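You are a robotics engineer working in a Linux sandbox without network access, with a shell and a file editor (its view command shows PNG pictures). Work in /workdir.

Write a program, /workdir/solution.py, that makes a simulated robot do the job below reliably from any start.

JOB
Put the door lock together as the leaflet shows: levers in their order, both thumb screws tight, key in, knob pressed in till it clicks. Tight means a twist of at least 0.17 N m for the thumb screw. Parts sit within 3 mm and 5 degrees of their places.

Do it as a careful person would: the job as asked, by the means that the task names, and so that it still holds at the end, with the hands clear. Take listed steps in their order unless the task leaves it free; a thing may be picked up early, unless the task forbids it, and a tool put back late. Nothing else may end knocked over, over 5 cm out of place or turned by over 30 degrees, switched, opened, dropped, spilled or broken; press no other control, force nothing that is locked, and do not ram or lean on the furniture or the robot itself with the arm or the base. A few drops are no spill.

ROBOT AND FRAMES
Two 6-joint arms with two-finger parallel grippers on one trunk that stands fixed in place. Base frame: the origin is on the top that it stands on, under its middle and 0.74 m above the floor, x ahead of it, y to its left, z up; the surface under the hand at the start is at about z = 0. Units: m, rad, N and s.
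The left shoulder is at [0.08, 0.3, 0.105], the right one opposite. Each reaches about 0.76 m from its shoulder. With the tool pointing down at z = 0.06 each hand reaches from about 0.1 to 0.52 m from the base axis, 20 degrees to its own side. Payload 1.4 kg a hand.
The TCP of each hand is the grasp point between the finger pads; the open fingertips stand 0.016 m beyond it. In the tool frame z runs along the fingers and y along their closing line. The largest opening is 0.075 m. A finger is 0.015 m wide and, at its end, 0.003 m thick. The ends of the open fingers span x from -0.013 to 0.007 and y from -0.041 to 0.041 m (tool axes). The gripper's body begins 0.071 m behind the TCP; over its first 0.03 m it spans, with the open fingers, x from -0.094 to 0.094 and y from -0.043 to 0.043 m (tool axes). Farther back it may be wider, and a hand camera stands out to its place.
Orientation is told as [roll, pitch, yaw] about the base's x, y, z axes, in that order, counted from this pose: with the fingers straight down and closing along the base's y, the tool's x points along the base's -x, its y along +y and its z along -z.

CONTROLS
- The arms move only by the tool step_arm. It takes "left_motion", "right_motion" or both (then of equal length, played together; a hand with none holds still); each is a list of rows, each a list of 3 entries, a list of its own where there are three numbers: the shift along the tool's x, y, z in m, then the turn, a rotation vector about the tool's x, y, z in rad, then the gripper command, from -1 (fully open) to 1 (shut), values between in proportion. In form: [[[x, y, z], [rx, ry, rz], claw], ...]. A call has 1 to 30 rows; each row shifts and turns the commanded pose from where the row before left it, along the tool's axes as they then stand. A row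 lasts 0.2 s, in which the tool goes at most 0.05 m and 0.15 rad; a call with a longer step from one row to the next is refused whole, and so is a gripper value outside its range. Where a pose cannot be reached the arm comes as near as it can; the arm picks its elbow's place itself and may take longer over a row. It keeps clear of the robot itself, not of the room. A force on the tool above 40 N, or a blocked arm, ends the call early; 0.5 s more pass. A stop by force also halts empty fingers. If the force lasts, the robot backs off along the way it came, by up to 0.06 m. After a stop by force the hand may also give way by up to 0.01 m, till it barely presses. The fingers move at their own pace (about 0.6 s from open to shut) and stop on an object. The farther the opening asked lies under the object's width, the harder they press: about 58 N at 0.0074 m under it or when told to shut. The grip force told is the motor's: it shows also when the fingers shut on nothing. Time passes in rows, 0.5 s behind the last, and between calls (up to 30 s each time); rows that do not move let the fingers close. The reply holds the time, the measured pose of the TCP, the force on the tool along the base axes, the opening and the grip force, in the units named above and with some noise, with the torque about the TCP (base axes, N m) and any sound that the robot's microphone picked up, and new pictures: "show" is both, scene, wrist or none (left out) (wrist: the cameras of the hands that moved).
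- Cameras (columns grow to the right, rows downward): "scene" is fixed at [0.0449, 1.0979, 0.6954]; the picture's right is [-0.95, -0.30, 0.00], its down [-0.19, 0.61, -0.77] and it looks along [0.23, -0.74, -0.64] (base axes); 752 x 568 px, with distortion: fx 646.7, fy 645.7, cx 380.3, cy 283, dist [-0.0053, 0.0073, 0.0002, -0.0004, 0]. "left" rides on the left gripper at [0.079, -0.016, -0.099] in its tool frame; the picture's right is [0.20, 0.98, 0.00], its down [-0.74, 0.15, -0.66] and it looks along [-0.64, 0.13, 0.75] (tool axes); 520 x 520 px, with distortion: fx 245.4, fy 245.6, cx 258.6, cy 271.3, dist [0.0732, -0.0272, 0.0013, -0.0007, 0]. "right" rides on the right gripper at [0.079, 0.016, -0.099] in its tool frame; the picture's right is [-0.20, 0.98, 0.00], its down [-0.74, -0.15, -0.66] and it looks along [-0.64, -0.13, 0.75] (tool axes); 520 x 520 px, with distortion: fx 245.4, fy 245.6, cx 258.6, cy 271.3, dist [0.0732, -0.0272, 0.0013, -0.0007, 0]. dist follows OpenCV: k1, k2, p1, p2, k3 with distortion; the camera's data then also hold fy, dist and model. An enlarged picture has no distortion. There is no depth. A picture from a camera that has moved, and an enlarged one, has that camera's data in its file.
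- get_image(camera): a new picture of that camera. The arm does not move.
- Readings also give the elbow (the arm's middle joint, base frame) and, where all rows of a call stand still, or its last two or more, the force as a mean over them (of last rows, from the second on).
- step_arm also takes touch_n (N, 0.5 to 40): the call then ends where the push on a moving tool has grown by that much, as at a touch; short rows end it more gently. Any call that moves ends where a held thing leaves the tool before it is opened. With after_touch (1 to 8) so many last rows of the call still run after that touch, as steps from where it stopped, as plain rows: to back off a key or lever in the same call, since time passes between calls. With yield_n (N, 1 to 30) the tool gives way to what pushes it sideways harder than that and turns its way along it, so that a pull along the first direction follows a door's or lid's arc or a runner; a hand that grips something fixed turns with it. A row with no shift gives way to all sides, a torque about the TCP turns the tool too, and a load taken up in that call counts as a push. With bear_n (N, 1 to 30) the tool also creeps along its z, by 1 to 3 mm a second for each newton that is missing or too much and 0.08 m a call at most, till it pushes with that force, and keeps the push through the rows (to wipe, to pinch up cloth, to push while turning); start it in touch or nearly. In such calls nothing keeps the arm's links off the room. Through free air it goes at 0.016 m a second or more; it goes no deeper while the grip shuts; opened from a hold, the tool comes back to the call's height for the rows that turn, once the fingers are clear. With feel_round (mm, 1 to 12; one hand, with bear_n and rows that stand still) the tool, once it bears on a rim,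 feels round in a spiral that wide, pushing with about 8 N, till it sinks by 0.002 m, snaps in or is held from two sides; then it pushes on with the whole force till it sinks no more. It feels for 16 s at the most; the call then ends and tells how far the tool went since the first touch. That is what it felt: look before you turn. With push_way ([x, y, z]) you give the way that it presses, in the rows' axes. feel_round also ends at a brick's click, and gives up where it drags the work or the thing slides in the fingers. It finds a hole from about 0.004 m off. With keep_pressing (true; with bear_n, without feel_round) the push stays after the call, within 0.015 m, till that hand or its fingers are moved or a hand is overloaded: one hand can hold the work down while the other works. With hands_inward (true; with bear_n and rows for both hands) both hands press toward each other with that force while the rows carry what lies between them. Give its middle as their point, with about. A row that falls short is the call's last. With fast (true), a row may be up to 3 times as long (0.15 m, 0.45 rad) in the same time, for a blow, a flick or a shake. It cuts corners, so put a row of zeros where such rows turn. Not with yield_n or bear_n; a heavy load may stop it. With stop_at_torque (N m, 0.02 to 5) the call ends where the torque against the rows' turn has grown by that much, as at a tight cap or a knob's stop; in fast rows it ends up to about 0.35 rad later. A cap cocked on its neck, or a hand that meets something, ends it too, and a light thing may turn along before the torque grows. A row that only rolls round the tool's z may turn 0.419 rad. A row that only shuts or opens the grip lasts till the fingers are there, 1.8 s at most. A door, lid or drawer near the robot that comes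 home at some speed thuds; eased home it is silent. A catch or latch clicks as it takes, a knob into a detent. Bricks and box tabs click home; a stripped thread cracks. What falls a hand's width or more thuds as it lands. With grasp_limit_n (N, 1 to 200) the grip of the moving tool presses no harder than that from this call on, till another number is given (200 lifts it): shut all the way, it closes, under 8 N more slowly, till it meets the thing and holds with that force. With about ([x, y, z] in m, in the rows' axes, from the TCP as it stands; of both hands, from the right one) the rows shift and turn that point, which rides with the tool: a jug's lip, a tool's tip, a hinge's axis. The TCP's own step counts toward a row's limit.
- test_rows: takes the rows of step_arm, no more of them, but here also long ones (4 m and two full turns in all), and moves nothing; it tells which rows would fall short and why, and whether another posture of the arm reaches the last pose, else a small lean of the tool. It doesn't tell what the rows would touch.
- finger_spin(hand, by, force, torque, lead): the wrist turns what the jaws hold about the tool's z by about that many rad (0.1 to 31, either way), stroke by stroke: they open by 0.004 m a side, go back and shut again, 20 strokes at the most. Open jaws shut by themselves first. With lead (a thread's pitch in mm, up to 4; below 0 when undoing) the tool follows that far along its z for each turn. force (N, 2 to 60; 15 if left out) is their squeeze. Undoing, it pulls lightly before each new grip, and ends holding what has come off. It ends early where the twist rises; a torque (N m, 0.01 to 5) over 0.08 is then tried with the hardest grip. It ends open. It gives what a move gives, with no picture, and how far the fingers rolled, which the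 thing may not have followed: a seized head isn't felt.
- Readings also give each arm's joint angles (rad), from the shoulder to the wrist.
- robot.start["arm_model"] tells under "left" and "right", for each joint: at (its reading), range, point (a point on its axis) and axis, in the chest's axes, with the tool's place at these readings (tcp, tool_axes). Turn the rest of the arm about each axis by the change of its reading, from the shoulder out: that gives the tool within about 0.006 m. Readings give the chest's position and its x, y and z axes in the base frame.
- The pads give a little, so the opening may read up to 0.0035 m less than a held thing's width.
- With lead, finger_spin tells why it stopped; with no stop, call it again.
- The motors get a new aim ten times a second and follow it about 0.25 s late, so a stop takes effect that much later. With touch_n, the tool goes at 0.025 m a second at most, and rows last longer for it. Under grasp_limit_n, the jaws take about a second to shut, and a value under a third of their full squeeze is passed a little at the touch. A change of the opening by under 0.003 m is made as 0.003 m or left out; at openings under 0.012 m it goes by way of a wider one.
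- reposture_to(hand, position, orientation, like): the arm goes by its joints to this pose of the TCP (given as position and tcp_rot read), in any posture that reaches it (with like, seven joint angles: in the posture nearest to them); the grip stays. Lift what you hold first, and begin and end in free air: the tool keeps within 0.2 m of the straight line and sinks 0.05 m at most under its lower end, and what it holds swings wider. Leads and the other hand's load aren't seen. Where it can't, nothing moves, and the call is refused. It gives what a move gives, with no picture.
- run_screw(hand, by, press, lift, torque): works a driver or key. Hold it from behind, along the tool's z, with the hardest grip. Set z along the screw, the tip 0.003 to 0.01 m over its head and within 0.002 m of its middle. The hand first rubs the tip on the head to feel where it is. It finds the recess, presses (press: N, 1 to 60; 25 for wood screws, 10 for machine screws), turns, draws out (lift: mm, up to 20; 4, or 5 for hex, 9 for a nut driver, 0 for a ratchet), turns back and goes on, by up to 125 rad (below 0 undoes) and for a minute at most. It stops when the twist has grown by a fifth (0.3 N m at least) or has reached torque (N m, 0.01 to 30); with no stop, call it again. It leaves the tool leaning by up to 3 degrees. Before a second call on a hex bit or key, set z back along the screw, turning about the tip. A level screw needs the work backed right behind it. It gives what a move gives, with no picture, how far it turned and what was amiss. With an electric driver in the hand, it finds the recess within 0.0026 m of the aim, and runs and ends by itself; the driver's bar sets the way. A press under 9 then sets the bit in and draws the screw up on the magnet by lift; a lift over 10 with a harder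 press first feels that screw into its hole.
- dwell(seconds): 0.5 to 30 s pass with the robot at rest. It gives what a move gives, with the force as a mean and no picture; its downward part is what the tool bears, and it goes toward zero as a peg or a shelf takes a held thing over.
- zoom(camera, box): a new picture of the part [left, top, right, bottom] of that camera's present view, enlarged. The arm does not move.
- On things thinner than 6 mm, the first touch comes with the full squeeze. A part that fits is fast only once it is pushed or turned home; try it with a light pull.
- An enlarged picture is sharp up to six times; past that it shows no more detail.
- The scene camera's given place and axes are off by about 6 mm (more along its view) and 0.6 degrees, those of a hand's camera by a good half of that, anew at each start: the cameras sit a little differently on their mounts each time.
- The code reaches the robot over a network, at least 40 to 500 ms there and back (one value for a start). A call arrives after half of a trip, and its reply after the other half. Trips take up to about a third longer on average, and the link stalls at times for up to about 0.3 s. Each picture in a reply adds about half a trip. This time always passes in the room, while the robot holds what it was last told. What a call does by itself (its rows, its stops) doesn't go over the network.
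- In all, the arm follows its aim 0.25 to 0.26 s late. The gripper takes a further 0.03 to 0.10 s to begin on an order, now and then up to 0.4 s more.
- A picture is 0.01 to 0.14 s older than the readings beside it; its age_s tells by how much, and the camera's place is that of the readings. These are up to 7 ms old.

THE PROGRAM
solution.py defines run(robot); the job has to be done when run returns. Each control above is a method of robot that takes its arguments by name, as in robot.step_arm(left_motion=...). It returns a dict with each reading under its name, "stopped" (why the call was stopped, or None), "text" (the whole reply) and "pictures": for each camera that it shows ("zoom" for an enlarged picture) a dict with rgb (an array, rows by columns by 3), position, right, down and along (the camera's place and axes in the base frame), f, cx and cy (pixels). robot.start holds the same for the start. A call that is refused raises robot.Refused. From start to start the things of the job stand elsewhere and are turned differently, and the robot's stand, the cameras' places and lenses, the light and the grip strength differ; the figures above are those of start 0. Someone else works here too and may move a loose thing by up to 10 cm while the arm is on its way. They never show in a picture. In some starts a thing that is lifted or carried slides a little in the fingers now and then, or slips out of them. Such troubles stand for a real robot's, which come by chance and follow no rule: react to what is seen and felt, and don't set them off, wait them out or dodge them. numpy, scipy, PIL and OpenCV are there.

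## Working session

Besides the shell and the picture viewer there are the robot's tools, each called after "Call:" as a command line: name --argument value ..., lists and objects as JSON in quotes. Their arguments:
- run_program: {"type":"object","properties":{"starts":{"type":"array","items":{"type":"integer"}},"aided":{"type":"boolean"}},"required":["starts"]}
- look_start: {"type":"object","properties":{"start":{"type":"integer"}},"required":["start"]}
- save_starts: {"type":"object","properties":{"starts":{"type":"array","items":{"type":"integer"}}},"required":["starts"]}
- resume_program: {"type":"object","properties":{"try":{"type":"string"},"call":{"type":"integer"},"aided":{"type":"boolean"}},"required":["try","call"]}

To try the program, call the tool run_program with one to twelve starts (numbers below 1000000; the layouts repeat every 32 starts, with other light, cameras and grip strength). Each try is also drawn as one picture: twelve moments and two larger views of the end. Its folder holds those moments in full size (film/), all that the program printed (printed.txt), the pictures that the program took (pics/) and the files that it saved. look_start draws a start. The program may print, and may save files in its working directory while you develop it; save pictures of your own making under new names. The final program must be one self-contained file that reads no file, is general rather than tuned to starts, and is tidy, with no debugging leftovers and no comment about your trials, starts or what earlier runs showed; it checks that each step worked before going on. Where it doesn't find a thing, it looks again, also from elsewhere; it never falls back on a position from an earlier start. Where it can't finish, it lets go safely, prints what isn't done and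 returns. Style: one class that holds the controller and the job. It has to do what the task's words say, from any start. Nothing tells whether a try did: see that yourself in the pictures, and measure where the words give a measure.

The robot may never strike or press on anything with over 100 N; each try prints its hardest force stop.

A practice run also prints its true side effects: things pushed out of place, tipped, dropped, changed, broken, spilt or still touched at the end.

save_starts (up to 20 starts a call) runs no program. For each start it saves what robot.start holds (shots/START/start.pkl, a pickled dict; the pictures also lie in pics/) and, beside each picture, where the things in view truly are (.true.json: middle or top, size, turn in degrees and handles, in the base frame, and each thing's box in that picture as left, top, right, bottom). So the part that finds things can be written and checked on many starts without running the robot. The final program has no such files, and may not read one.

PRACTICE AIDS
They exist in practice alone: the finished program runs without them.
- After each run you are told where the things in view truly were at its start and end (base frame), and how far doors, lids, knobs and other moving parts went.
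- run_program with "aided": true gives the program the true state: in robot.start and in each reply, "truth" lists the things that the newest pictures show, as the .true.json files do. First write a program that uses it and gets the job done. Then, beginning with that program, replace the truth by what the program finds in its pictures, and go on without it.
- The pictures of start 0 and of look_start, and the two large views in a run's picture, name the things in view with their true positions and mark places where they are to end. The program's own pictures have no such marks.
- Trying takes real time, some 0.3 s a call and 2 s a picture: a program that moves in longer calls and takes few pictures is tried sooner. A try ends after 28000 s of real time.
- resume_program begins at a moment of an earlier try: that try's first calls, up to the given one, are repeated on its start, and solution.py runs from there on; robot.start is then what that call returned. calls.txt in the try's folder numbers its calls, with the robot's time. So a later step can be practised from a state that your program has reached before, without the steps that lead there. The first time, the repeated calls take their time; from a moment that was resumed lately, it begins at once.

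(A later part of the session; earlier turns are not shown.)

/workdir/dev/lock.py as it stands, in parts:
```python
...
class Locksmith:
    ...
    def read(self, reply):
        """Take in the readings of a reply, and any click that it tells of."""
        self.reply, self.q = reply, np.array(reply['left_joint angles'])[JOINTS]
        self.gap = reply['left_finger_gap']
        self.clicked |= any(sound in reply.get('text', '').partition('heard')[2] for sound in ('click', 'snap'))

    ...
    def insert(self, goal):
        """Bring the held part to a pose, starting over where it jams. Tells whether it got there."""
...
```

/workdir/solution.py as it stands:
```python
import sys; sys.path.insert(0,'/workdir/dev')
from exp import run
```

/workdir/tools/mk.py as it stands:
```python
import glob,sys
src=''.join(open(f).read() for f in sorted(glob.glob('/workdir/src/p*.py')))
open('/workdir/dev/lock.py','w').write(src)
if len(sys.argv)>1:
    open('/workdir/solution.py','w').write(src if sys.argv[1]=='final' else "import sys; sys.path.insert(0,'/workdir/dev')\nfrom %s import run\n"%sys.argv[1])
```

```bash
cd /workdir; grep -nE "PLAN|INSERT|SITS|locate|UPSET|STRAIGHT|PROBE|TAKE|FIND|FOUND|TRAVEL|STOP|grasp|WATCH|dip" runs/044_start149/log.txt | cut -c1-150 | head -120
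```

```text
18:  locate 237 1 [3.2 0.3 1.1] [-0.5 13.3 -1.8]
21:  locate 239 2 [3.8 0.4 2.2] [-0.1 10.3 -1.8]
24:  locate 241 3 [3.9 0.2 2.3] [-0.1 10.  -0.5]
25:SITS key False [([0.29, 0.252, 0.056], -90.0, 10)]
26:UPSET (0, 1, 0) 9 False
27:PLAN key 0 final at [  2.8 -40.7  75.9] tip [ 1.3  0.  54.1] w 4.8+14 lean 1/9 goal [ -6. -41.   4.   0.   0.   0.] 0s
30:  grasp 244 key score 0.54 n 172 [-0.8  0.1  0.9] [-0.2  0.  -0.1]
34:  grasp 247 key score 0.49 n 173 [ 0.1 -0.   0.5] [ 0.2 -0.2  0. ]
41:PROBE None
42:  WATCH 253 off [0.9 1.7 4.9] [-0.3  0.2 -0.2] L [ 0.5  1.2 -1.4] 
44:  dip -4 -> -5  lag -15
45:  dip -3 -> 0  lag -15
51:  dip 32 -> 31  lag 23
52:  WATCH 259 off [ 0.8 -0.4 -1.6] [-1.5  0.2  0.2] L [0.1 0.6 0.3] 
53:PROBE done [([0.289, 0.254, 0.053], -90.0, 2)]
54:STRAIGHTEN -> True
60:  locate 264 1 [-1.5  1.8  0.4] [ -2.7 -11.1  -0.6]
63:  locate 266 2 [-3.3  1.7 -0. ] [-3.  -6.7 -0.6]
66:  locate 268 3 [-3.4  1.7  0.2] [-2.9 -6.4  0.1]
67:SITS key False [([0.29, 0.258, 0.053], -90.0, 7)]
68:PLAN key 1 final at [-13.7 -37.7  73.7] tip [ 1.3  0.  54.1] w 4.8+14 lean 16/9 goal [ -6. -41.   4.   0.   0.   0.] 0s
72:  grasp 272 key score 0.54 n 151 [ 2.2  0.3 -0.8] [-0.  -1.6 -0.6]
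78:  grasp 276 key score 0.48 n 152 [-0.6 -0.3 -0.1] [-0.3  0.4  0.2]
87:PROBE None
88:  WATCH 283 off [2.  0.3 1.5] [ 1.3 -0.3  0.5] L [ 1.8 -0.4 -1.5] 
89:PROBE done [([0.289, 0.256, 0.057], -90.0, 1)]
90:STRAIGHTEN -> True
97:  locate 289 1 [4.1 0.  0.8] [ 3.9 12.6  4.2]
100:  locate 291 2 [ 3.9 -0.3  1.9] [-0.1 13.  -2.1]
103:  locate 293 3 [ 4.2 -0.3  2.1] [-0.2 12.5 -1.8]
104:SITS key False [([0.29, 0.251, 0.056], -92.0, 13)]
105:PLAN key 2 final at [  0.8 -41.1  74.8] tip [ 4.7  0.  55.5] w 4.8+14 lean 24/36 goal [ -6. -41.   4.   0.   0.   0.] 0s
109:  grasp 297 key score 0.46 n 185 [-0.   1.3 -1. ] [ 2.7 -1.   4.8]
113:  grasp 300 key score 0.45 n 158 [-0.4  0.5  1.2] [-3.1 -0.3 -5.5]
125:PROBE None
126:  WATCH 309 off [0.3 2.2 5.2] [1.2 0.3 0.5] L [ 1.4 -0.1 -0.8] 
127:  dip 2 -> 0  lag 6
128:  dip 2 -> 0  lag 6
135:  dip 45 -> 44  lag 27
136:  WATCH 315 off [ 1.6  1.4 -0.5] [-0.6 -0.6  0.3] L [-1.1  0.6  1.1] 
137:PROBE done [([0.29, 0.254, 0.053], -90.0, 1)]
138:STRAIGHTEN -> True
144:  locate 320 1 [-5.4 -0.1  0.1] [  2.7 -25.2   5.2]
147:  locate 322 2 [-2.5  0.5  0.3] [ 3.6 -6.3  3.5]
150:  locate 324 3 [-2.4  0.4 -0.6] [ 1.9 -6.2  1.8]
151:SITS key True [([0.289, 0.258, 0.053], -89.0, 6)]
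173:  locate 342 1 [-3.3  1.  -0. ] [ -2.3 -16.8  -0.1]
176:  locate 344 2 [-5.7  0.8  3.3] [ -1.9 -17.5   0.5]
179:  locate 346 3 [-5.4  0.7  1.3] [ -1.5 -16.2   0.4]
180:SITS key False [([0.29, 0.261, 0.055], -89.0, 16)]
181:UPSET (0, 1, 0) -9 False
182:PLAN key 0 final at [-18.7 -39.5  74.3] tip [-1.3 -0.  54.1] w 4.8+14 lean 7/9 goal [ -6. -41.   4.   0.   0.   0.] 0s
185:  grasp 349 key score 0.51 n 159 [-0.4 -0.7 -1.7] [ 0.4 -2.1 -1.4]
189:  grasp 352 key score 0.44 n 149 [1.  0.8 1.7] [-0.4  0.   0.7]
197:PROBE None
198:  WATCH 359 off [ 0.1 -0.1  3.1] [ 0.7 -0.6  0.9] L [ 0.1  0.2 -0. ] 
201:  dip -6 -> -8  lag -19
202:  dip 2 -> 0  lag -19
209:  dip 36 -> 36  lag 26
210:  WATCH 367 off [ 2.5 -0.9 -0.1] [-0.9 -0.8 -0.2] L [-0.4 -0.5  0.9] 
211:PROBE done [([0.289, 0.253, 0.053], -90.0, 2)]
212:STRAIGHTEN -> True
218:  locate 372 1 [2.9 0.9 1.4] [-4.3 10.1  6.3]
221:  locate 374 2 [-2.2  0.3 -0. ] [-0.8 -5.1  1.3]
222:SITS key True [([0.29, 0.257, 0.053], -90.0, 5)]
245:  locate 392 1 [-1.5 -2.8  3.2] [12.6 -6.  -1. ]
248:  locate 394 2 [-2.6 -3.   3.7] [12.6 -3.4 -0.7]
251:  locate 396 3 [-2.4 -3.   4. ] [12.8 -3.3 -0.2]
252:SITS key False [([0.286, 0.257, 0.056], -91.0, 11)]
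253:UPSET (1, 0, 0) 9 False
254:PLAN key 0 final at [-10.2 -52.6  83.4] tip [ 0.   0.  60.5] w 26.1+14 lean 13/0 goal [ -6. -41.   4.   0.   0.   0.] 0s
257:  grasp 399 key score 0.53 n 214 [0.2 0.  1.8] [ 1.1 -0.8  1.2]
261:  grasp 402 key score 0.45 n 212 [ 0.3  0.2 -0.2] [ 0.   0.1 -1. ]
270:STRAIGHTEN -> False
271:FIND ['key']
430:FOUND; missing ['key']
438:    s.shift(t,.002,False); s.shake(s.solve(t,s.q)[0],WRIST,False); s.let_go(.02); s.seated.remove('key'); s.log('UPSET',axis,angle,s.sits('key',0,
```

```bash
cd /workdir && echo '{}' > dev/cfg.json && python tools/mk.py final && wc solution.py && python -c "import ast;ast.parse(open('solution.py').read())" && cat src/p6_work.py
```

```text
  2029  14669 114548 solution.py

    # ------------------------------------------------------------ choosing a grip

    def rate(self, name, tools, openings, rise):
        """What it costs to have the tool at a part in these poses, with these openings, and to come there from so far above."""
        cost = np.full(tools.shape[:-2], np.inf)
        openings = np.round(openings + np.zeros(cost.shape), 3)
        live = np.flatnonzero((tools[..., 2, 2] < -0.25) & (np.abs(tools[..., 2, 1]) < 0.45) & (tools[..., 2, 3] > TABLE))
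        if len(live):
            tools, openings = tools.reshape(-1, 4, 4)[live], openings.ravel()[live]
            q, reached = self.solve(tools, margin=0.06)
            above, high = self.solve(pose(rise * Z) @ tools, q)
            room = np.zeros(len(live))
            for opening in np.unique(openings[reached & high]):
                some = reached & high & (openings == opening)
                room[some] = self.clearance(q[some], opening, [name], 0.005)
            edge = np.minimum(np.minimum(q, above) - self.limits[:, 0], self.limits[:, 1] - np.maximum(q, above))
            strain = np.sum(np.maximum(1 - edge / 0.3, 0) ** 2, -1) + (lean_of(tools) / 0.45) ** 2
            strain += (np.maximum(0.02 - self.elbow_room(q), 0) / 0.01) ** 2
            strain += (np.maximum(2 * STRETCHED - q[:, 2], 0) / 0.15) ** 2 + (tools[:, 2, 1] / 0.15) ** 2
            cost.ravel()[live] = np.where(room > 0.4 * MM, strain + 2.5 * MM / np.maximum(room, 0.4 * MM), np.inf)
        return cost

    def takings(self, name, place, onward):
        """For each grip, the best way to take a part from a pose: its cost, the tool's pose and the jaws' slack.
        Where room is short, the jaws come down narrower, aslant, off the middle or less deep."""
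        part = self.parts[name]
        tools, extra = (place @ part.turns)[:, None] @ part.grips, 0
        if len(part.turns) == 1:
            skews = pose(TIP * Z) @ spun(np.outer((0, -9, 9, -18, 18), X) * DEG) @ pose(-TIP * Z)
            tools = pose(np.outer((0, 1, 1, 2, 2), Z) * 1.5 * MM)[:, None] @ tools @ skews[:, None]
            extra = np.array([0, 1.5, 1.5, 3, 3])[:, None]
        elif name == 'knob':  # the jaws square up its spindle, however it has rolled
            rolls = np.arange(0, 360, 18)
            tools = (place @ spun(np.outer(rolls, Z) * DEG))[:, None] @ part.grips
            extra = np.where((rolls % 90 > 0)[:, None] & (part.widths > 0.02), np.inf, 0)
        each = np.arange(len(part.grips))
        best = NS(cost=np.full(len(each), np.inf), tool=tools[0].copy(), slack=np.zeros(len(each)))
        tight = [(10, side * aside, up, price)
                 for aside, up, price in ((4, 0, 3), (4.5, 1.5, 5), (6, 1.5, 8), (8, 2, 12)) for side in (1, -1)]
        for slack, aside, up, price in [(14, 0, 0, 0), (6, 0, 0, 1.5)] + tight:
            if (best.cost + onward).min() > price + 5:
                tried = pose(up * MM * Z) @ tools @ pose(aside * MM * Y)
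                gaps = (slack,) if aside else (slack, 2)  # the jaws need room to close, too
                costs = np.max([self.rate(name, tried, part.widths + gap * MM, 0.025) for gap in gaps], 0) + extra + price
                gain = costs.min(0) < best.cost
                best.cost[gain], best.tool[gain] = costs.min(0)[gain], tried[costs.argmin(0), each][gain]
                best.slack[gain] = slack * MM
        return best

    def screening(self, q, point):
        """From 0 to 1, how surely the arm at these joint angles hides a point from the scene camera."""
        tool, _, joints = self.arm(q)
        links = [np.linspace(joints[:, i], joints[:, i + 1], 7, axis=1) for i in range(1, 5)]
        hand = carry(tool, np.array([(-44, 0, -130), (-60, 0, -85), (-20, 0, -85), (-15, 0, -50)]) * MM)
        way = unit(carry(self.stand, self.robot.start['pictures']['scene']['position']) - point)
        return np.interp(norm(np.cross(np.hstack(links + [hand]) - point, way)).min(1), (0.035, 0.06), (1, 0))

    def settings(self, name):
        """For each grip, the best way to let a part go in the lock: its cost and the part's pose."""
        part = self.parts[name]
        drops = np.array([0, 1.5, 3, 5] if name == 'spring' or 'lever' in name else [0]) * MM
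        rise = pose(part.proud * Z * ('screw' in name))
        places = (pose(np.outer(drops, Z))[:, None] @ part.seat @ part.turns[::1 + len(part.turns) // 48]).reshape(-1, 4, 4)
        tools = rise @ places[:, None] @ part.grips
        costs = self.rate(name, tools, part.widths + self.berth(), self.entry(name, part.seat) + 0.008)
        costs += np.repeat(drops / 0.004, len(places) // len(drops))[:, None]
        costs += (np.maximum(lean_of(tools) - 40 * DEG, 0) / (7 * DEG)) ** 2  # a wrist that leans far cannot push straight down
        if name in ('key', 'knob'):  # the camera has to see the stem past the head
            costs[:, (unit(part.grips[:, :3, :3] @ (79, -16, -106))[:, 2] > 0.87) & (part.grips[:, 2, 3] > 0.045)] = np.inf
        if name == 'knob' or 'screw' in name:
            aslant = np.isfinite(costs) & (lean_of(tools) > ASLANT)
            costs[aslant] += 6 * self.screening(self.solve(tools[aslant])[0], part.seat[:3, 3] + 0.01 * Z)
        return costs.min(0), places[costs.argmin(0)]

    def berth(self):
        """How much the jaws open to let a part go in the lock."""
        return 0.014 if 'cover' in self.seated else 0.005

    def entry(self, name, place):
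        """How far above a pose a part is clear of everything."""
        heights = np.arange(0, 0.06, MM)
        near = self.room(carry(pose(np.outer(heights, Z)) @ place, self.parts[name].shape.skin), [name], 0.005).min(1) < 4.2 * MM
        return heights[near].max(initial=2 * MM) - MM

    def stages(self, name, rests):
        """Poses on a free spot of the board in which a part lies in one of these ways."""
        part, places = self.parts[name], []
        spots = np.mgrid[-0.36:0.37:0.015, -0.14:0.15:0.015, 0.003:0.004].reshape(3, -1).T
        free = [distance(shape, carry(inv(place), spots), part.shape.size / 2 + 0.035)
                for shape, place in self.known(name) if shape is not self.fixed[1][0]]
        free = np.minimum(np.min(free, 0), ((0.4, 0.19) - np.abs(spots[:, :2])).min(1))
        handy = np.abs(norm(spots - self.foot[:3, 3]) - 0.33) / 5 + norm(spots) / 40
        spot = spots[np.argmax(free - handy)] * (1, 1, 0)
        for rest in rests:
            place = pose(spot - np.r_[(rest @ part.shape.middle)[:2], (part.shape.tree.data @ rest[2]).min() - 1.25 * MM], rest)
            places += list(nudged(place, np.outer(np.arange(0, 360, 30) * DEG, np.eye(6)[5]), spot))
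        return np.array(places)

    def plan(self, name, failures):
        """How to take a part and where to let it go: in the lock, or first on the board if no one grip serves for both.
        After failures other grips get their turn. Gives None if the hand cannot take the part."""
        part, place = self.parts[name], self.things[name][1]
        setting, goals = self.settings(name)
        ways = self.takings(name, place, setting)
        taking, tools = ways.cost + self.chance.random(len(ways.cost)) * 3 * failures, ways.tool
        final = (ways.cost + setting + part.costs).min() < 14
        if not final:
            stages = self.stages(name, part.steady)
            between = self.rate(name, stages[:, None] @ part.grips, part.widths + 0.01, 0.025) + part.costs / 2
            onward = setting
            for _ in range(2):
                costs = between + (between + onward).min(1, keepdims=True) + 6
                onward = np.minimum(setting, costs.min(0))
            final = (taking + setting).min() <= (taking + costs.min(0)).min()
            if not final:
                setting, goals = costs.min(0), stages[costs.argmin(0)]
        total = taking + setting + part.costs
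        for best in np.argsort(total)[:min(np.isfinite(total).sum(), 25)]:
            if self.allowed(np.array([self.above(tools[best], rise) for rise in (0.045, 0.02, 0)])):
                miss = twist_to(place @ part.turns @ part.grips[best], tools[best], tools[best, :3, 3])
                turned = place @ part.turns[norm(miss * (9, 9, 9, 1, 1, 1)).argmin()]
                return NS(name=name, place=turned, tool=tools[best], index=best, slack=ways.slack[best], goal=goals[best],
                          final=final, clear=part.clear * max(1 - 0.1 * failures, 0.7))
        return None

    # ------------------------------------------------------------ taking and placing

    def shift(self, goal, pace=0.004, free=True):
        """Move the tool straight to a pose."""
        return self.glide(self.line_to(goal), pace, free)

    def settle(self, goal):
        """Move the tool straight to a pose in free air and bring it to rest exactly there."""
        self.shift(goal)
        for _ in range(3):
            self.shake(self.solve(goal, self.q)[0])
            if norm((self.tool() - goal)[:3, 3]) < 2 * MM:
                break

    def lift(self, rise):
        """Draw the hand straight up by a vector, making up for the sag under a load."""
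        goal = pose(rise) @ self.tool()
        for _ in range(3):
            line = pose(np.outer(np.arange(1, 6) / 5, (goal - self.tool())[:3, 3])) @ self.tool()
            self.glide(self.solve(line, self.q, firm=0.3)[0], 0.005)
            if (goal - self.tool())[2, 3] < 4 * MM:
                break

    def above(self, tool, rise):
        """Joint angles with the tool so far above a pose, leaning if it must."""
        return self.solve(pose(rise * Z) @ tool, self.solve(tool)[0], firm=0.2, margin=0.05)[0]

    def resight(self, view, name, expected, prior, others):
        """The fit of a part near an expected pose; `prior` holds the doubts in mm and degrees."""
        part = self.parts[name]
        shown = coiled(view, expected[:3, 3]) if name == 'spring' else view
        return track(shown, part.shape, expected, *prior, others)

    def grasp(self, plan):
        """Close the jaws on a part as planned, looking on the way down. Tells whether they hold it."""
        name, part = plan.name, self.parts[plan.name]
        place, tool, pad = plan.place, plan.tool, (TIP - 0.005) * Z
        grip, width = inv(part.grips[plan.index]), part.widths[plan.index]
        self.opening, self.clicked = min(width + plan.slack, WIDE), False
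        if not self.travel(self.above(tool, 0.045)):
            return False
        self.anchor(self.look(place[:3, 3], 0.2))
        doubts = (3, 3, 0.1 if name == 'spring' else 1.5), (2, 2, 3)
        for rise in (0.014, 0.006):
            view = self.look(carry(place, part.shape.middle), part.shape.size / 2 + 0.025)
            fit = self.resight(view, name, place, doubts, self.in_the_way(view, name))
            if fit.score < plan.clear:
                return False
            tool = nudged(tool, twist_to(place, fit.pose, carry(tool, pad)) * (1, 1, 1, 0, 0, 1), carry(tool, pad))
            place = fit.pose
            self.note(name, place)
            self.settle(pose(rise * Z) @ tool)
        self.shift(tool, 0.003, False)
        lying = inv(self.tool()) @ place
        self.set_fingers(0)
        if not self.gripping(width):
            self.let_go(width + plan.slack)
            return False
        ball = width > 0.045  # the jaws square up anything else
        grip = nudged(grip, twist_to(grip, lying, pad) * (1, 0, 1, ball, 1, ball), pad)
        self.held = NS(name=name, shape=part.shape, grip=grip, width=width, foot=0 * Z, sag=0.0, score=0.0, sunk=False)
        self.forget(name)
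        return True

    def take(self, plan):
        """Pick a part up and learn how the arm sags under it. Tells whether it is in the hand."""
        if not self.grasp(plan):
            return False
        unloaded, way = self.bias, plan.place[:3, 2] if plan.name == 'key' and plan.place[2, 2] > 0.9 else Z
        self.lift((self.entry(plan.name, self.tool() @ self.held.grip) + 0.016) * way)
        self.settle(self.tool())
        self.held.sag = self.bias - unloaded
        return self.holding()

    def straighten(self, plan):
        """Set the key upright where it leans in the keyhole, and let it down. Tells whether the jaws got hold of it."""
        if self.grasp(plan):
            seat, self.held.sunk = self.parts['key'].seat, True
            self.shift(pose(4 * MM * Z) @ seat @ inv(self.held.grip), 0.002, False)
            self.probe(seat)
        return self.holding()

    def gripping(self, width):
        """Whether the jaws have stopped on something about so wide."""
        return abs(self.gap + MM - width) < min(4 * MM, width / 2)

    def holding(self):
        return self.held is not None and self.gripping(self.held.width)

    def let_go(self, opening):
        """Slacken the arm, open the jaws, a little at first so that nothing rolls off, and draw the hand up."""
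        self.bias = self.bias - (self.held.sag if self.held else 0)
        if self.holding():
            self.play(np.linspace(self.command, self.q + self.bias, 4)[1:])
            self.note(self.held.name, self.tool() @ self.held.grip)
            self.set_fingers(self.held.width + 0.005)
        if opening > self.opening + MM:
            self.set_fingers(max(opening, self.gap + 0.004))
        self.held = None
        self.lift(0.03 * Z)

    def see_grip(self, view, doubts):
        """Measure how the part sits in the hand, with ever wider doubts (mm, degrees) while it seems to have slid."""
        held, tool, best = self.held, view.pose @ inv(self.lens()), None
        others = [(shape, inv(tool) @ place) for shape, place in self.in_the_way(view, held.name)]
        least = self.parts[held.name].clear
        for shift, angle in doubts:
            prior = (shift, 0.3, 0.1 if held.name == 'spring' else shift), (1 + angle / 3, angle, 1 + angle / 3)
            fit = self.resight(altered(view, pose=self.lens()), held.name, held.grip, prior, others)
            best = fit if best is None or fit.score > 1.2 * best.score else best
            if best.score > max(1.3 * least, 0.8 * held.score):
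                break
        if best.score > least:
            held.grip, held.score = best.pose, best.score

    def see_held(self):
        """Take a close look at the part in the hand."""
        shape = self.held.shape
        self.see_grip(self.look(carry(self.tool() @ self.held.grip, shape.middle), shape.size / 2 + 0.015), ((2, 4), (5, 10)))

    def see_twice(self, near):
        """Measure how a part held aslant sits in the hand. The hand camera alone tells its lean poorly, and its turn worse."""
        held, part, place = self.held, self.parts[self.held.name], self.tool() @ self.held.grip
        far, entered = self.overlook(carry(place, 0.01 * Z)), (place - part.seat)[2, 3] < part.sill + MM
        rolls = (0, -10, 10, -20, 20) if held.name == 'knob' and not entered else (0,)
< truncated lines 254-259 >
...shows to tell its turn anew
                    held.grip = inv(self.tool()) @ fit.pose @ spun(entered * turn_of(inv(fit.pose) @ place) * Z)
                    return

    def see_lock(self, view):
        """Correct the arm's model for the present posture by the lock alone, or by the board where the cover hides it."""
        veiled = self.held and self.held.name == 'cover'
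        marks, shown = joined(self.fixed if veiled else self.lock(), self.tool()[:3, 3], 0.2), view
        if self.held:
            edges = outline(self.held.shape, view.pose @ inv(self.lens()) @ self.held.grip, view.pose[:3, 3])[0]
            shown = blanked(view, view.mask, edges, 1.3 * px_per_mm(view, marks.middle) + 2)
        fit = refine(shown, marks, np.eye(4), spread(1.5, 0.5), self.apart_from(view, marks), (3, 1.5, 1, 0.7), self.local)
        seen = fit.score > 0.3 and norm(carry(inv(fit.pose) @ self.local, marks.middle) - marks.middle) < 5 * MM
        if seen:
            self.local, view.pose = inv(fit.pose) @ self.local, inv(fit.pose) @ view.pose
        self.blind = 0 if seen else self.blind + 1
        if self.blind > 20:
            raise Stuck('the lock is no longer seen in its place')
        return seen

    def see_board(self):
        """Note how the board lies under the case, which has some play between its battens."""
        view, marks = self.look(self.case.middle, 0.12), joined(self.fixed[1:], self.case.middle, 0.2)
        if self.see_lock(view):
            play = spread((1, 1, 0.01), (0.005, 0.005, 0.5))
            fit = refine(view, marks, np.eye(4), play, self.apart_from(view, marks), (2, 1, 0.7))
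            if fit.score > 0.4:
                self.fixed[1:] = [(shape, fit.pose @ place) for shape, place in self.fixed[1:]]

    def watch(self):
        """See the lock and the part in the hand in one picture; gives the part's pose."""
        held, view = self.held, self.look(self.case.middle, 0.12)
        aslant = held.name == 'knob' or 'screw' in held.name and lean_of(held.grip) > ASLANT
        if not (aslant or held.sunk or held.name == 'spring'):
            self.see_grip(view, ((0.7, 1), (2.5, 4)))
        self.see_lock(view)
        if aslant and not held.sunk:
            self.see_twice(view)
        return self.tool() @ held.grip

    def over(self, goal, level, q=None):
        """Joint angles that put the held part's foot so far over its goal; only shoulder and wrist are moved for it."""
        q, free, weight = np.array(self.q if q is None else q), (SHOULDER + WRIST) > 0, np.array([1, 1, 1, 0.005, 0.005, 0.05])
        for _ in range(3):
            tool, axes, points = self.arm(q, self.way)
            at = carry(tool @ self.held.grip, self.held.foot)
            miss = twist_to(tool @ self.held.grip, pose(level * Z) @ goal, at)
            q[free] += np.linalg.lstsq(self.jacobian(axes, points, at)[:, free] * weight[:, None], miss * weight, rcond=None)[0]
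        return q

    def height(self, goal):
        """How far the held part's foot is seen to stand above its goal."""
        return (carry(self.watch(), self.held.foot) - carry(goal, self.held.foot))[2]

    def line_up(self, goal, sill):
        """Trim the wrist till the shoulder's arc takes the held part through the point so far above its goal."""
        held = self.held
        for trim in range(9):
            height = self.height(goal)
            q = self.over(goal, sill)
            meets = self.arm(np.where(SHOULDER, q, self.q), self.way)[0] @ held.grip
            if norm((carry(meets, held.sole) - carry(goal, held.sole))[:, :2]).max() > (0.3 + 0.07 * trim) * MM:
                self.shake(q, WRIST)
            elif height < sill + 7 * MM:
                return
            if not sill + 1.5 * MM < height < sill + 7 * MM and not self.dip(self.over(goal, sill + 4 * MM)[1], True):
                return

    def sink(self, goal, sill, doubt):
        """Lower the held part by stages, jiggling it where it catches. Gives the height at which it stays, 0 if it is in."""
        held, height, caught = self.held, self.height(goal), 0
        tips = (carry(goal, held.foot) - carry(goal @ inv(held.grip), TIP * Z))[2]  # below a lever, they land on the one before
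        proud = max(self.parts[held.name].proud, tips)
        for _ in range(12):
            level = max(min(height - 6 * MM, sill - 3 * MM), proud - 3 * MM)
            free = self.dip(self.over(goal, level)[1])
            height, before = self.height(goal), height
            caught = 0 if free else 1 if height < before - 2 * MM else caught + 1
            held.sunk = held.name in ('key', 'knob') and height < 0.018
            if height < proud + (-MM, 0.8 * MM, 1.6 * MM + doubt)[caught]:
                return 0.0
            if caught == 2 or not self.holding():
                break
            if caught:
                self.shake(self.over(goal, height), WRIST, False, 4, 0.015)
            else:
                self.shake(self.over(goal, max(height - 3 * MM, 0)), WRIST, False)
        return height

    def probe(self, goal):
        """Feel for the recess with the key's tip, resting its shank on one side of the keyhole after another."""
        first = height = self.height(goal)
        for trial in range(12):
            if height < max(1.5 * MM, min(first - 2.2 * MM, 2.5 * MM)):
                break
            aim = pose(3 * MM * turn(2.4 * trial * Z)[:, 0]) @ goal
            for _ in range(2):
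                self.dip(self.over(aim, min(height, 4 * MM) + 1.5 * MM)[1], True)
            self.shake(self.over(aim, height), WRIST, False, 3)
            self.dip(self.over(aim, -3 * MM)[1])
            height = self.height(goal)

    def lower(self, goal, misses):
        """Lower the held part to a pose from above, lining it up by sight. Tells whether it got there.
        Where it catches, it is tried on a spiral round the pose, which goes on after so many earlier misses."""
        held, part = self.held, self.parts[self.held.name]
        heights = carry(goal, held.shape.skin)[:, 2]
        held.sole = held.shape.skin[heights < heights.min() + 2 * MM]
        held.foot, sill = (held.sole.min(0) + held.sole.max(0)) / 2, part.sill - (goal - part.seat)[2, 3]
        square = pose(0.016 * Z * (held.name == 'knob')) @ goal  # the shoulder's arc leans the part, except here
        for _ in range(3):
            grip = held.grip
            level = max(sill, self.entry(held.name, goal) - 2 * MM) + 0.009
            hover = self.over(goal, level, self.solve(square @ inv(grip), self.q)[0])
            self.glide(hover[None], 0.005)
            self.shake(hover)
            self.watch()
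            if norm(turn_of(held.grip @ inv(grip))) < 3 * DEG:
                break
        aim, rim = goal, sill - 4 * MM
        for attempt in range(5):
            if not self.holding():
                break
            lead = part.lead * (1 + attempt / 3)
            self.line_up(pose(lead * np.sign(sill - rim)) @ aim, sill)
            sill = self.sink(pose(-lead) @ aim, sill, 0.3 * MM * attempt)
            if held.name == 'key' and sill < 6 * MM:
                self.probe(goal)
                return True
            if not sill:
                return True
            aim = pose(0.5 * MM * (misses + attempt) ** 0.6 * turn(2.4 * (misses + attempt) * Z)[:, 0]) @ goal
            self.dip(self.over(aim, sill + 4 * MM)[1], True)
        return False

    def insert(self, goal):
        """Bring the held part to a pose, starting over where it jams. Tells whether it got there."""
        held = self.held
        for misses in (0, 4, 8):
            if self.travel(self.above(goal @ inv(held.grip), self.entry(held.name, goal) + 0.018)) and self.holding():
                self.anchor(self.look(self.case.middle, 0.16), 4, 1.5)
                self.see_held()
                if self.lower(goal, misses):
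                    return True
            if not self.holding():
                break
            held.sunk = False
            self.lift((self.entry(held.name, self.tool() @ held.grip) + 0.012) * Z)
        return False

    def put_down(self, goal=None):
        """Set the held part down on the board and let it go, in the handiest pose if none is given."""
        held, part = self.held, self.parts[self.held.name]
        if goal is None:
            steady = (self.stages(held.name, part.steady)[:, None] @ part.turns).reshape(-1, 4, 4)
            stages = np.vstack([self.stages(held.name, [(self.tool() @ held.grip)[:3, :3]]), steady])
            costs = self.rate(held.name, stages @ inv(held.grip), held.width + 0.01, 0.025)
            costs[:-len(steady)] += 50  # as it is held, if no steady way is within reach
            goal = stages[costs.argmin()]
        if any(self.holding() and self.travel(self.above(goal @ inv(held.grip), 0.03)) for _ in range(2)):
            self.anchor(self.look(goal[:3, 3], 0.2))
            self.see_held()
            self.settle(pose(0.009 * Z) @ goal @ inv(held.grip))
            self.shift(pose(-2 * MM * Z) @ goal @ inv(held.grip), 0.002, False)
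        elif self.holding():  # there is no way there: straight down instead
            drops = pose(np.outer(np.arange(0, 0.3, 2 * MM), -Z)) @ self.tool()
            self.shift(drops[(self.room(carry(drops @ held.grip, held.shape.skin), most=MM).min(1) <= 0).argmax()], 0.004, False)
        self.let_go(held.width + 0.018)

    def locate(self, name, views, guesses):
        """The pose of a part that fits best to some views, starting from each guess; or None."""
        part, found = self.parts[name], []
        for place in guesses:
            prior, scores = spread(1.5, 2, part.sway), []
            for k, view in enumerate(views + views[:-1]):
                shown = coiled(view, place[:3, 3]) if name == 'spring' else view
                fit = refine(shown, part.shape, place, prior, self.in_the_way(view, name), (3, 1.5, 1, 0.7)[k // len(views):])
                place, prior = fit.pose, loosened(fit.info, spread(0.3, 0.2, part.sway))
                scores.append(fit.score)
            found.append((np.mean(scores[-len(views):]), place))
        score, place = max(found, key=lambda each: each[0])
        return place if score > part.clear else None

    def sits(self, name, proud, leeway):
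        """Look whether a part sits in its place, or at most so far above it; in doubt, look from other sides too."""
        part, left, views, place = self.parts[name], self.things[name][1], [], None
        middle = carry(part.seat, part.shape.middle)
        seat = part.seat @ part.turns[norm(twist_to(part.seat @ part.turns, left, middle)[:, 3:]).argmin()]
        guesses = seat, left, pose(0.004 * Z) @ seat
        if name == 'spring':  # or it leans on the latch bolt
            guesses = seat, nudged(seat, np.array([0, 0, 0, 0, -27 * DEG, 0]), middle - 0.013 * X)
        elif name == 'key':
            guesses = [seat, left, *leaning_keys()]
        for attempt in range(3):
            view = self.view_of(middle, 0.2, 0.12, 35, views, [name]) if attempt else self.look(self.case.middle, 0.12)
            if view and (self.anchor(view) if attempt else self.see_lock(view)):
                views.append(view)
                place = self.locate(name, views, guesses)
                if place is not None:
                    self.note(name, place)
                    miss = twist_to(seat, place, middle)
                    miss[2] -= np.clip(miss[2], -2.5 * MM * (name == 'cover'), proud)  # its rim looks like the case's
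                    miss *= (0.65, 0.65, 1, 0.55, 0.55, 1) if name == 'key' else 1  # it leans in its hole
                    miss[0] *= 0.4 if name == 'spring' else 1  # its ends are seen poorly, and are hemmed in
                    tilt = norm(np.cross(seat[:3, 2], place[:3, 2])) if part.fold == np.inf else norm(miss[3:])
                    sure = name != 'key' or len(views) > 1  # one view mistakes its height for a lean
                    if norm(miss[:3]) < 2.2 * MM * leeway and tilt < 4 * DEG * leeway and sure:
                        self.note(name, pose(np.clip((place - seat)[2, 3], 0, proud) * Z) @ seat)
                        return True
        if place is None:
            self.forget(name)
        return False

    def make_room(self):
        """Slide the latch bolt forward if it has been pushed back into the spring's room."""
        name, views = 'latch bolt', []
        seat = self.parts[name].seat
        for failures in range(3):
            view = self.view_of(seat[:3, 3], 0.2, 0.12, 15, views, [name])
            if not (view and self.anchor(view)):
                continue
            views.append(view)
            place = self.locate(name, [view], pose(np.outer((0, -3, -6, -10), X) * MM) @ seat)
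            if place is None:
                continue
            back = (seat - place)[0, 3]
            if back < MM:
                break
            self.note(name, pose(-back * X) @ seat)
            plan = self.plan(name, failures)
            if plan and plan.final and self.grasp(plan):
                tool = pose((back + MM) * X) @ self.tool()
                self.shift(tool, 0.001, False)
                self.shake(self.solve(tool, self.q)[0], WRIST, False)
                self.let_go(self.held.width + 0.01)
        self.note(name, seat)

    def fit_part(self, name):
        """Put a part in its place, finding it again and taking it anew where that is needed."""
        part, last, failures = self.parts[name], None, 0
        for _ in range(8):
            if name not in self.things:
                part.sure = part.clear * max(1.2, 1 + 0.2 * failures)
                self.find_parts(last)
            if name not in self.things:
                raise Stuck(f'the {name} was not found')
            if name == 'spring':
                self.make_room()
            place, plan = self.things[name][1], self.plan(name, failures)
            last = carry(place, part.shape.middle)
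            caught = name == 'key' and norm(carry(place, 0.023 * Z) - EYE) < 0.007  # its bit is under the cover
            taken = plan is not None and (self.straighten(plan) if caught else self.take(plan))
            if taken and not (plan.final or caught):
                self.put_down(plan.goal)
            elif taken and (caught or self.insert(plan.goal)):
                self.let_go(self.held.width + self.berth())
                if self.sits(name, part.proud + 2 * MM * (part.proud > 2 * MM), min(1 + 0.15 * failures, 1.4)):
                    self.seated.append(name)
                    self.see_board()
                    return
            elif self.holding():
                self.put_down()
            else:
                self.forget(name)
                if self.held:
                    self.let_go(WIDE / 2)
            failures += not taken or plan.final or caught
            last = self.tool()[:3, 3] if taken else last
        raise Stuck(f'the {name} would not go into its place')
```

```bash
cd /workdir && cat > solution.py <<'EOF'
import sys
sys.path.insert(0, '/workdir/dev')
import lock
def run(robot):
    raise RuntimeError('no try: only asking for the time left')
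EOF
grep -n "def leaning_keys" -A14 src/*.py; grep -n "'key'" src/p2*.py -A12 | head -80
```

```text
src/p2_parts.py:84:def leaning_keys():
src/p2_parts.py-85-    """Poses of the key in the keyhole with its tip on the case's floor, beside the recess."""
src/p2_parts.py-86-    axes = np.array([tipped(roll, pitch) for roll in range(-10, 11, 5) for pitch in range(-35, 26, 5)])
src/p2_parts.py-87-    return pose(EYE - 21.5 * MM * axes[:, :, 2] / axes[:, 2:, 2], axes)
src/p2_parts.py-88-
src/p2_parts.py-89-
src/p2_parts.py-90-def board_shapes():
src/p2_parts.py-91-    """The board, the battens round the case and the rests for the parts."""
src/p2_parts.py-92-    blocks = [(-400, 400, -165, 165, -12, 0), (-50, 50, 53, 63, 0, 6), (-50, 50, -63, -53, 0, 6), (77, 87, -20, 20, 0, 6),
src/p2_parts.py-93-              (-87, -77, -20, 20, 0, 6), (-262, -232, 11, 19, 0, 3), (168, 178, 60, 130, 0, 12), (246, 256, 60, 130, 0, 12)]
src/p2_parts.py-94-    blocks += [(x - 5, x + 5, y - 8, y + 8, 0, 9) for x in (159, 202) for y in (-20, -75, -130)]
src/p2_parts.py-95-    rests = [[prism(rect(-184, -140, -3, 33), 0, 4), lathe([(8.2, 0), (8.2, 4)], (-162, 15), cut=True)],
src/p2_parts.py-96-             [prism(rect(-362, -334, 1, 29), 0, 40), prism(rect(-352.8, -343.2, 10.2, 19.8), 0, 40, cut=True)],
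src/p2_parts.py-97-             [prism(rect(-105, -15, -137, -113), 0, 14),
src/p2_parts.py-98-              *(lathe([(3.2, 0), (3.2, 14)], (x, -125), cut=True) for x in (-91, -29))],
201:    key = parts['key'] = make_part(key_solids(), (KEYHOLE[0] - 0.5, KEYHOLE[1], 4), 26, sides, grips, clear=0.25)
202-    key.homes = [pose((0.056, -0.125, 0), tipped(roll, pitch)) for roll in (-2, 2) for pitch in (-4, 2)]  # in its rest
203-
204-    grips = pinch((0, 0, 67), Y, 46, 9, 0, half[:9]) + pinch((0, 0, 22), Y, 9, 4, 4)
205-    parts['knob'] = make_part(knob_solids(), (*SPINDLE, 6), 26, [(0, 73), (0, 88), (0, 0)], grips, 4, proud=4)
206-    return parts
207-
208-
```

Call:
run_program --starts '[0]' --aided true

```text
start 0: the program crashed; ended at 0 s after 0 calls; force stops 0; side effects: none; picture: runs/045_start0/film.png
truly, at the start (base frame, m): latch bolt middle [0.148, 0.466, 0.018], turned -70.0 degrees; spindle follower middle [0.36, 0.486, 0.027], turned 157.0 degrees; coil spring middle [0.425, 0.239, 0.018], turned -123.0 degrees; dead bolt middle [0.362, 0.665, 0.01], turned 1.0 degrees; brass lock lever middle [0.31, 0.064, 0.023], turned -90.0 degrees; copper lock lever middle [0.2, 0.064, 0.023], turned -90.0 degrees; blued lock lever middle [0.255, 0.064, 0.023], turned -90.0 degrees; lock cover middle [0.425, 0.035, 0.03], turned -90.0 degrees; door key middle [0.205, 0.198, 0.05], turned -90.0 degrees; thumb screw middle [0.408, 0.156, 0.025], turned 93.0 degrees; thumb screw middle [0.3, 0.462, 0.025], turned 45.0 degrees; door knob middle [0.335, 0.558, 0.028], turned -87.0 degrees; lock case middle [0.33, 0.25, 0.026], turned -90.0 degrees; lock parts board middle [0.33, 0.25, 0.026], turned -90.0 degrees; striped cloth middle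 [0.626, -0.116, 0.026], its own corners [[0.558, -0.107, 0.001], [0.621, -0.235, 0.001], [0.604, -0.209, 0.057], [0.653, 0.046, 0.001]], 18% lying open; door lock leaflet middle [0.6, 0.55, 0.133], turned -90.0 degrees
truly, at the end (base frame, m): latch bolt middle [0.148, 0.466, 0.018], turned -70.0 degrees; spindle follower middle [0.36, 0.486, 0.027], turned 157.0 degrees; coil spring middle [0.425, 0.239, 0.018], turned -123.0 degrees; dead bolt middle [0.362, 0.665, 0.01], turned 1.0 degrees; brass lock lever middle [0.31, 0.064, 0.023], turned -90.0 degrees; copper lock lever middle [0.2, 0.064, 0.023], turned -90.0 degrees; blued lock lever middle [0.255, 0.064, 0.023], turned -90.0 degrees; lock cover middle [0.425, 0.035, 0.03], turned -90.0 degrees; door key middle [0.205, 0.198, 0.05], turned -90.0 degrees; thumb screw middle [0.408, 0.156, 0.025], turned 93.0 degrees; thumb screw middle [0.3, 0.462, 0.025], turned 45.0 degrees; door knob middle [0.335, 0.558, 0.028], turned -87.0 degrees; lock case middle [0.33, 0.25, 0.026], turned -90.0 degrees; lock parts board middle [0.33, 0.25, 0.026], turned -90.0 degrees; striped cloth middle [0.626, -0.116, 0.026], its own corners [[0.558, -0.107, 0.001], [0.621, -0.235, 0.001], [0.604, -0.209, 0.057], [0.653, 0.046, 0.001]], 18% lying open; door lock leaflet middle [0.6, 0.55, 0.133], turned -90.0 degrees
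Traceback (most recent call last):
  File "solution.py", line 5, in run
    raise RuntimeError('no try: only asking for the time left')
RuntimeError: no try: only asking for the time left
```

```bash
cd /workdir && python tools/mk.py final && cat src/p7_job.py
```

```text
    # ------------------------------------------------------------ tightening and pressing

    def upright(self, tip):
        """The tool's pose with the fingers straight down, their tips at a point and the wrist unrolled."""
        tools = pose(tip + TIP * Z) @ spun(np.outer(np.arange(0, 360, 5) * DEG, Z)) @ spun(np.pi * Y)
        q, reached = self.solve(tools)
        return tools[np.argmin(np.abs(q[:, 5]) + 9 * ~reached)]

    def come_over(self, tool, opening):
        """Bring the empty hand to rest just above a pose at the lock, checking by sight."""
        self.opening = opening
        if not any(self.travel(self.above(tool, rise)) for rise in (0.03, 0.04)):
            raise Stuck('the hand found no way to the lock')
        self.anchor(self.look(self.case.middle, 0.15))
        self.settle(pose(0.014 * Z) @ tool)
        self.see_lock(self.look(self.case.middle, 0.12))
        self.settle(pose(0.005 * Z) @ tool)

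    def tighten(self, name):
        """Turn a screw down in strokes till the jaws slip on its head with enough twist. Tells whether it got tight."""
        arc = self.upright(carry(self.parts[name].seat, 0.0167 * Z)) @ spun(np.outer(np.linspace(-1.65, 1.65, 34), Z))
        self.come_over(arc[0], 0.034)
        self.shift(arc[0], 0.003, False)
        path, twists, idle, squeeze, tight = self.solve(arc)[0], [0.0], [], 40, False
        for stroke in range(24):
            if stroke:
                self.set_fingers(0, grasp_limit_n=squeeze if stroke > 2 else 15)
            self.glide(path[1:], 0.04, False)
            stopped = self.reply['stopped']
            (twists if stroke else idle).append(self.reply['left_wrist_torque'][2])  # idle strokes show the arm's own friction
            self.set_fingers(0.034, grasp_limit_n=200)
            friction = np.mean(np.abs(idle))
            tight = stroke > 3 and sorted(twists)[-2] - friction > TIGHT
            if tight or stopped:
                break
            squeeze += 8 * bool(TIGHT / 2 < twists[-1] - friction < TIGHT)
            self.glide(path[-2::-1], 0.042, False)
            idle.append(self.reply['left_wrist_torque'][2])
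            self.shake(path[0])
        self.lift(0.03 * Z)
        return tight

    def press(self, name):
        """Press on a part's top with the fingertips, ever harder, till it clicks. Tells whether it did."""
        shape, place = self.things[name]
        tool = self.upright(carry(place, shape.high[2] * Z))
        self.come_over(tool, 0.012)
        self.shift(pose(-2 * MM * Z) @ tool, 0.002, False)
        rest = self.command
        _, axes, points = self.arm(self.q)
        give = -self.jacobian(axes, points, carry(tool, TIP * Z))[2] / STIFFNESS
        for force in range(8, 37, 4):
            if not self.play(np.linspace(self.command, rest + force * give, 5)[1:]) or self.clicked:
                break
        if not self.astray:
            self.play(np.linspace(self.command, rest, 9)[1:])
        self.lift(0.025 * Z)
        return self.clicked

    # ------------------------------------------------------------ the job

    def fasten(self, name):
        """Tighten a screw that is set in; set it in anew if it does not take."""
        for _ in range(3):
            if self.tighten(name):
                self.note(name, self.parts[name].seat)
                return
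            if not self.sits(name, 7 * MM, 1.4):
                self.seated.remove(name)
                self.fit_part(name)
        raise Stuck(f'the {name} would not get tight')

    def click_in(self, name):
        """Press a part till it has been heard to click."""
        if not (self.clicked or self.press(name) or self.press(name)):
            raise Stuck(f'the {name} did not click')

    def withdraw(self):
        """Set down what the hand holds and take the hand away from the lock."""
        if self.holding():
            self.lift((self.entry(self.held.name, self.tool() @ self.held.grip) + 0.012) * Z)
            self.put_down()
        self.held = None
        self.travel(self.home)

    def work(self):
        """Do the steps of the leaflet in their order."""
        steps = [(f'put in the {name}', self.fit_part, name) for name in self.parts]
        steps[-2:-2] = [(f'tighten the {name}', self.fasten, name) for name in ('first screw', 'second screw')]
        steps.append(('press the knob in', self.click_in, 'knob'))
        try:
            self.find_lock()
            self.find_leaflet()
            self.find_parts()
            while steps:
                _, step, name = steps[0]
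                step(name)
                steps.pop(0)
            print('The lock is put together.')
        except (Stuck, self.robot.Refused, ValueError) as trouble:
            print(f'Stopped: {trouble}. Not done: ' + ', '.join(step[0] for step in steps) + '.')
        try:
            self.withdraw()
        except (self.robot.Refused, ValueError) as trouble:
            print(f'The hand could not be taken away: {trouble}.')


def run(robot):
    Locksmith(robot).work()
```

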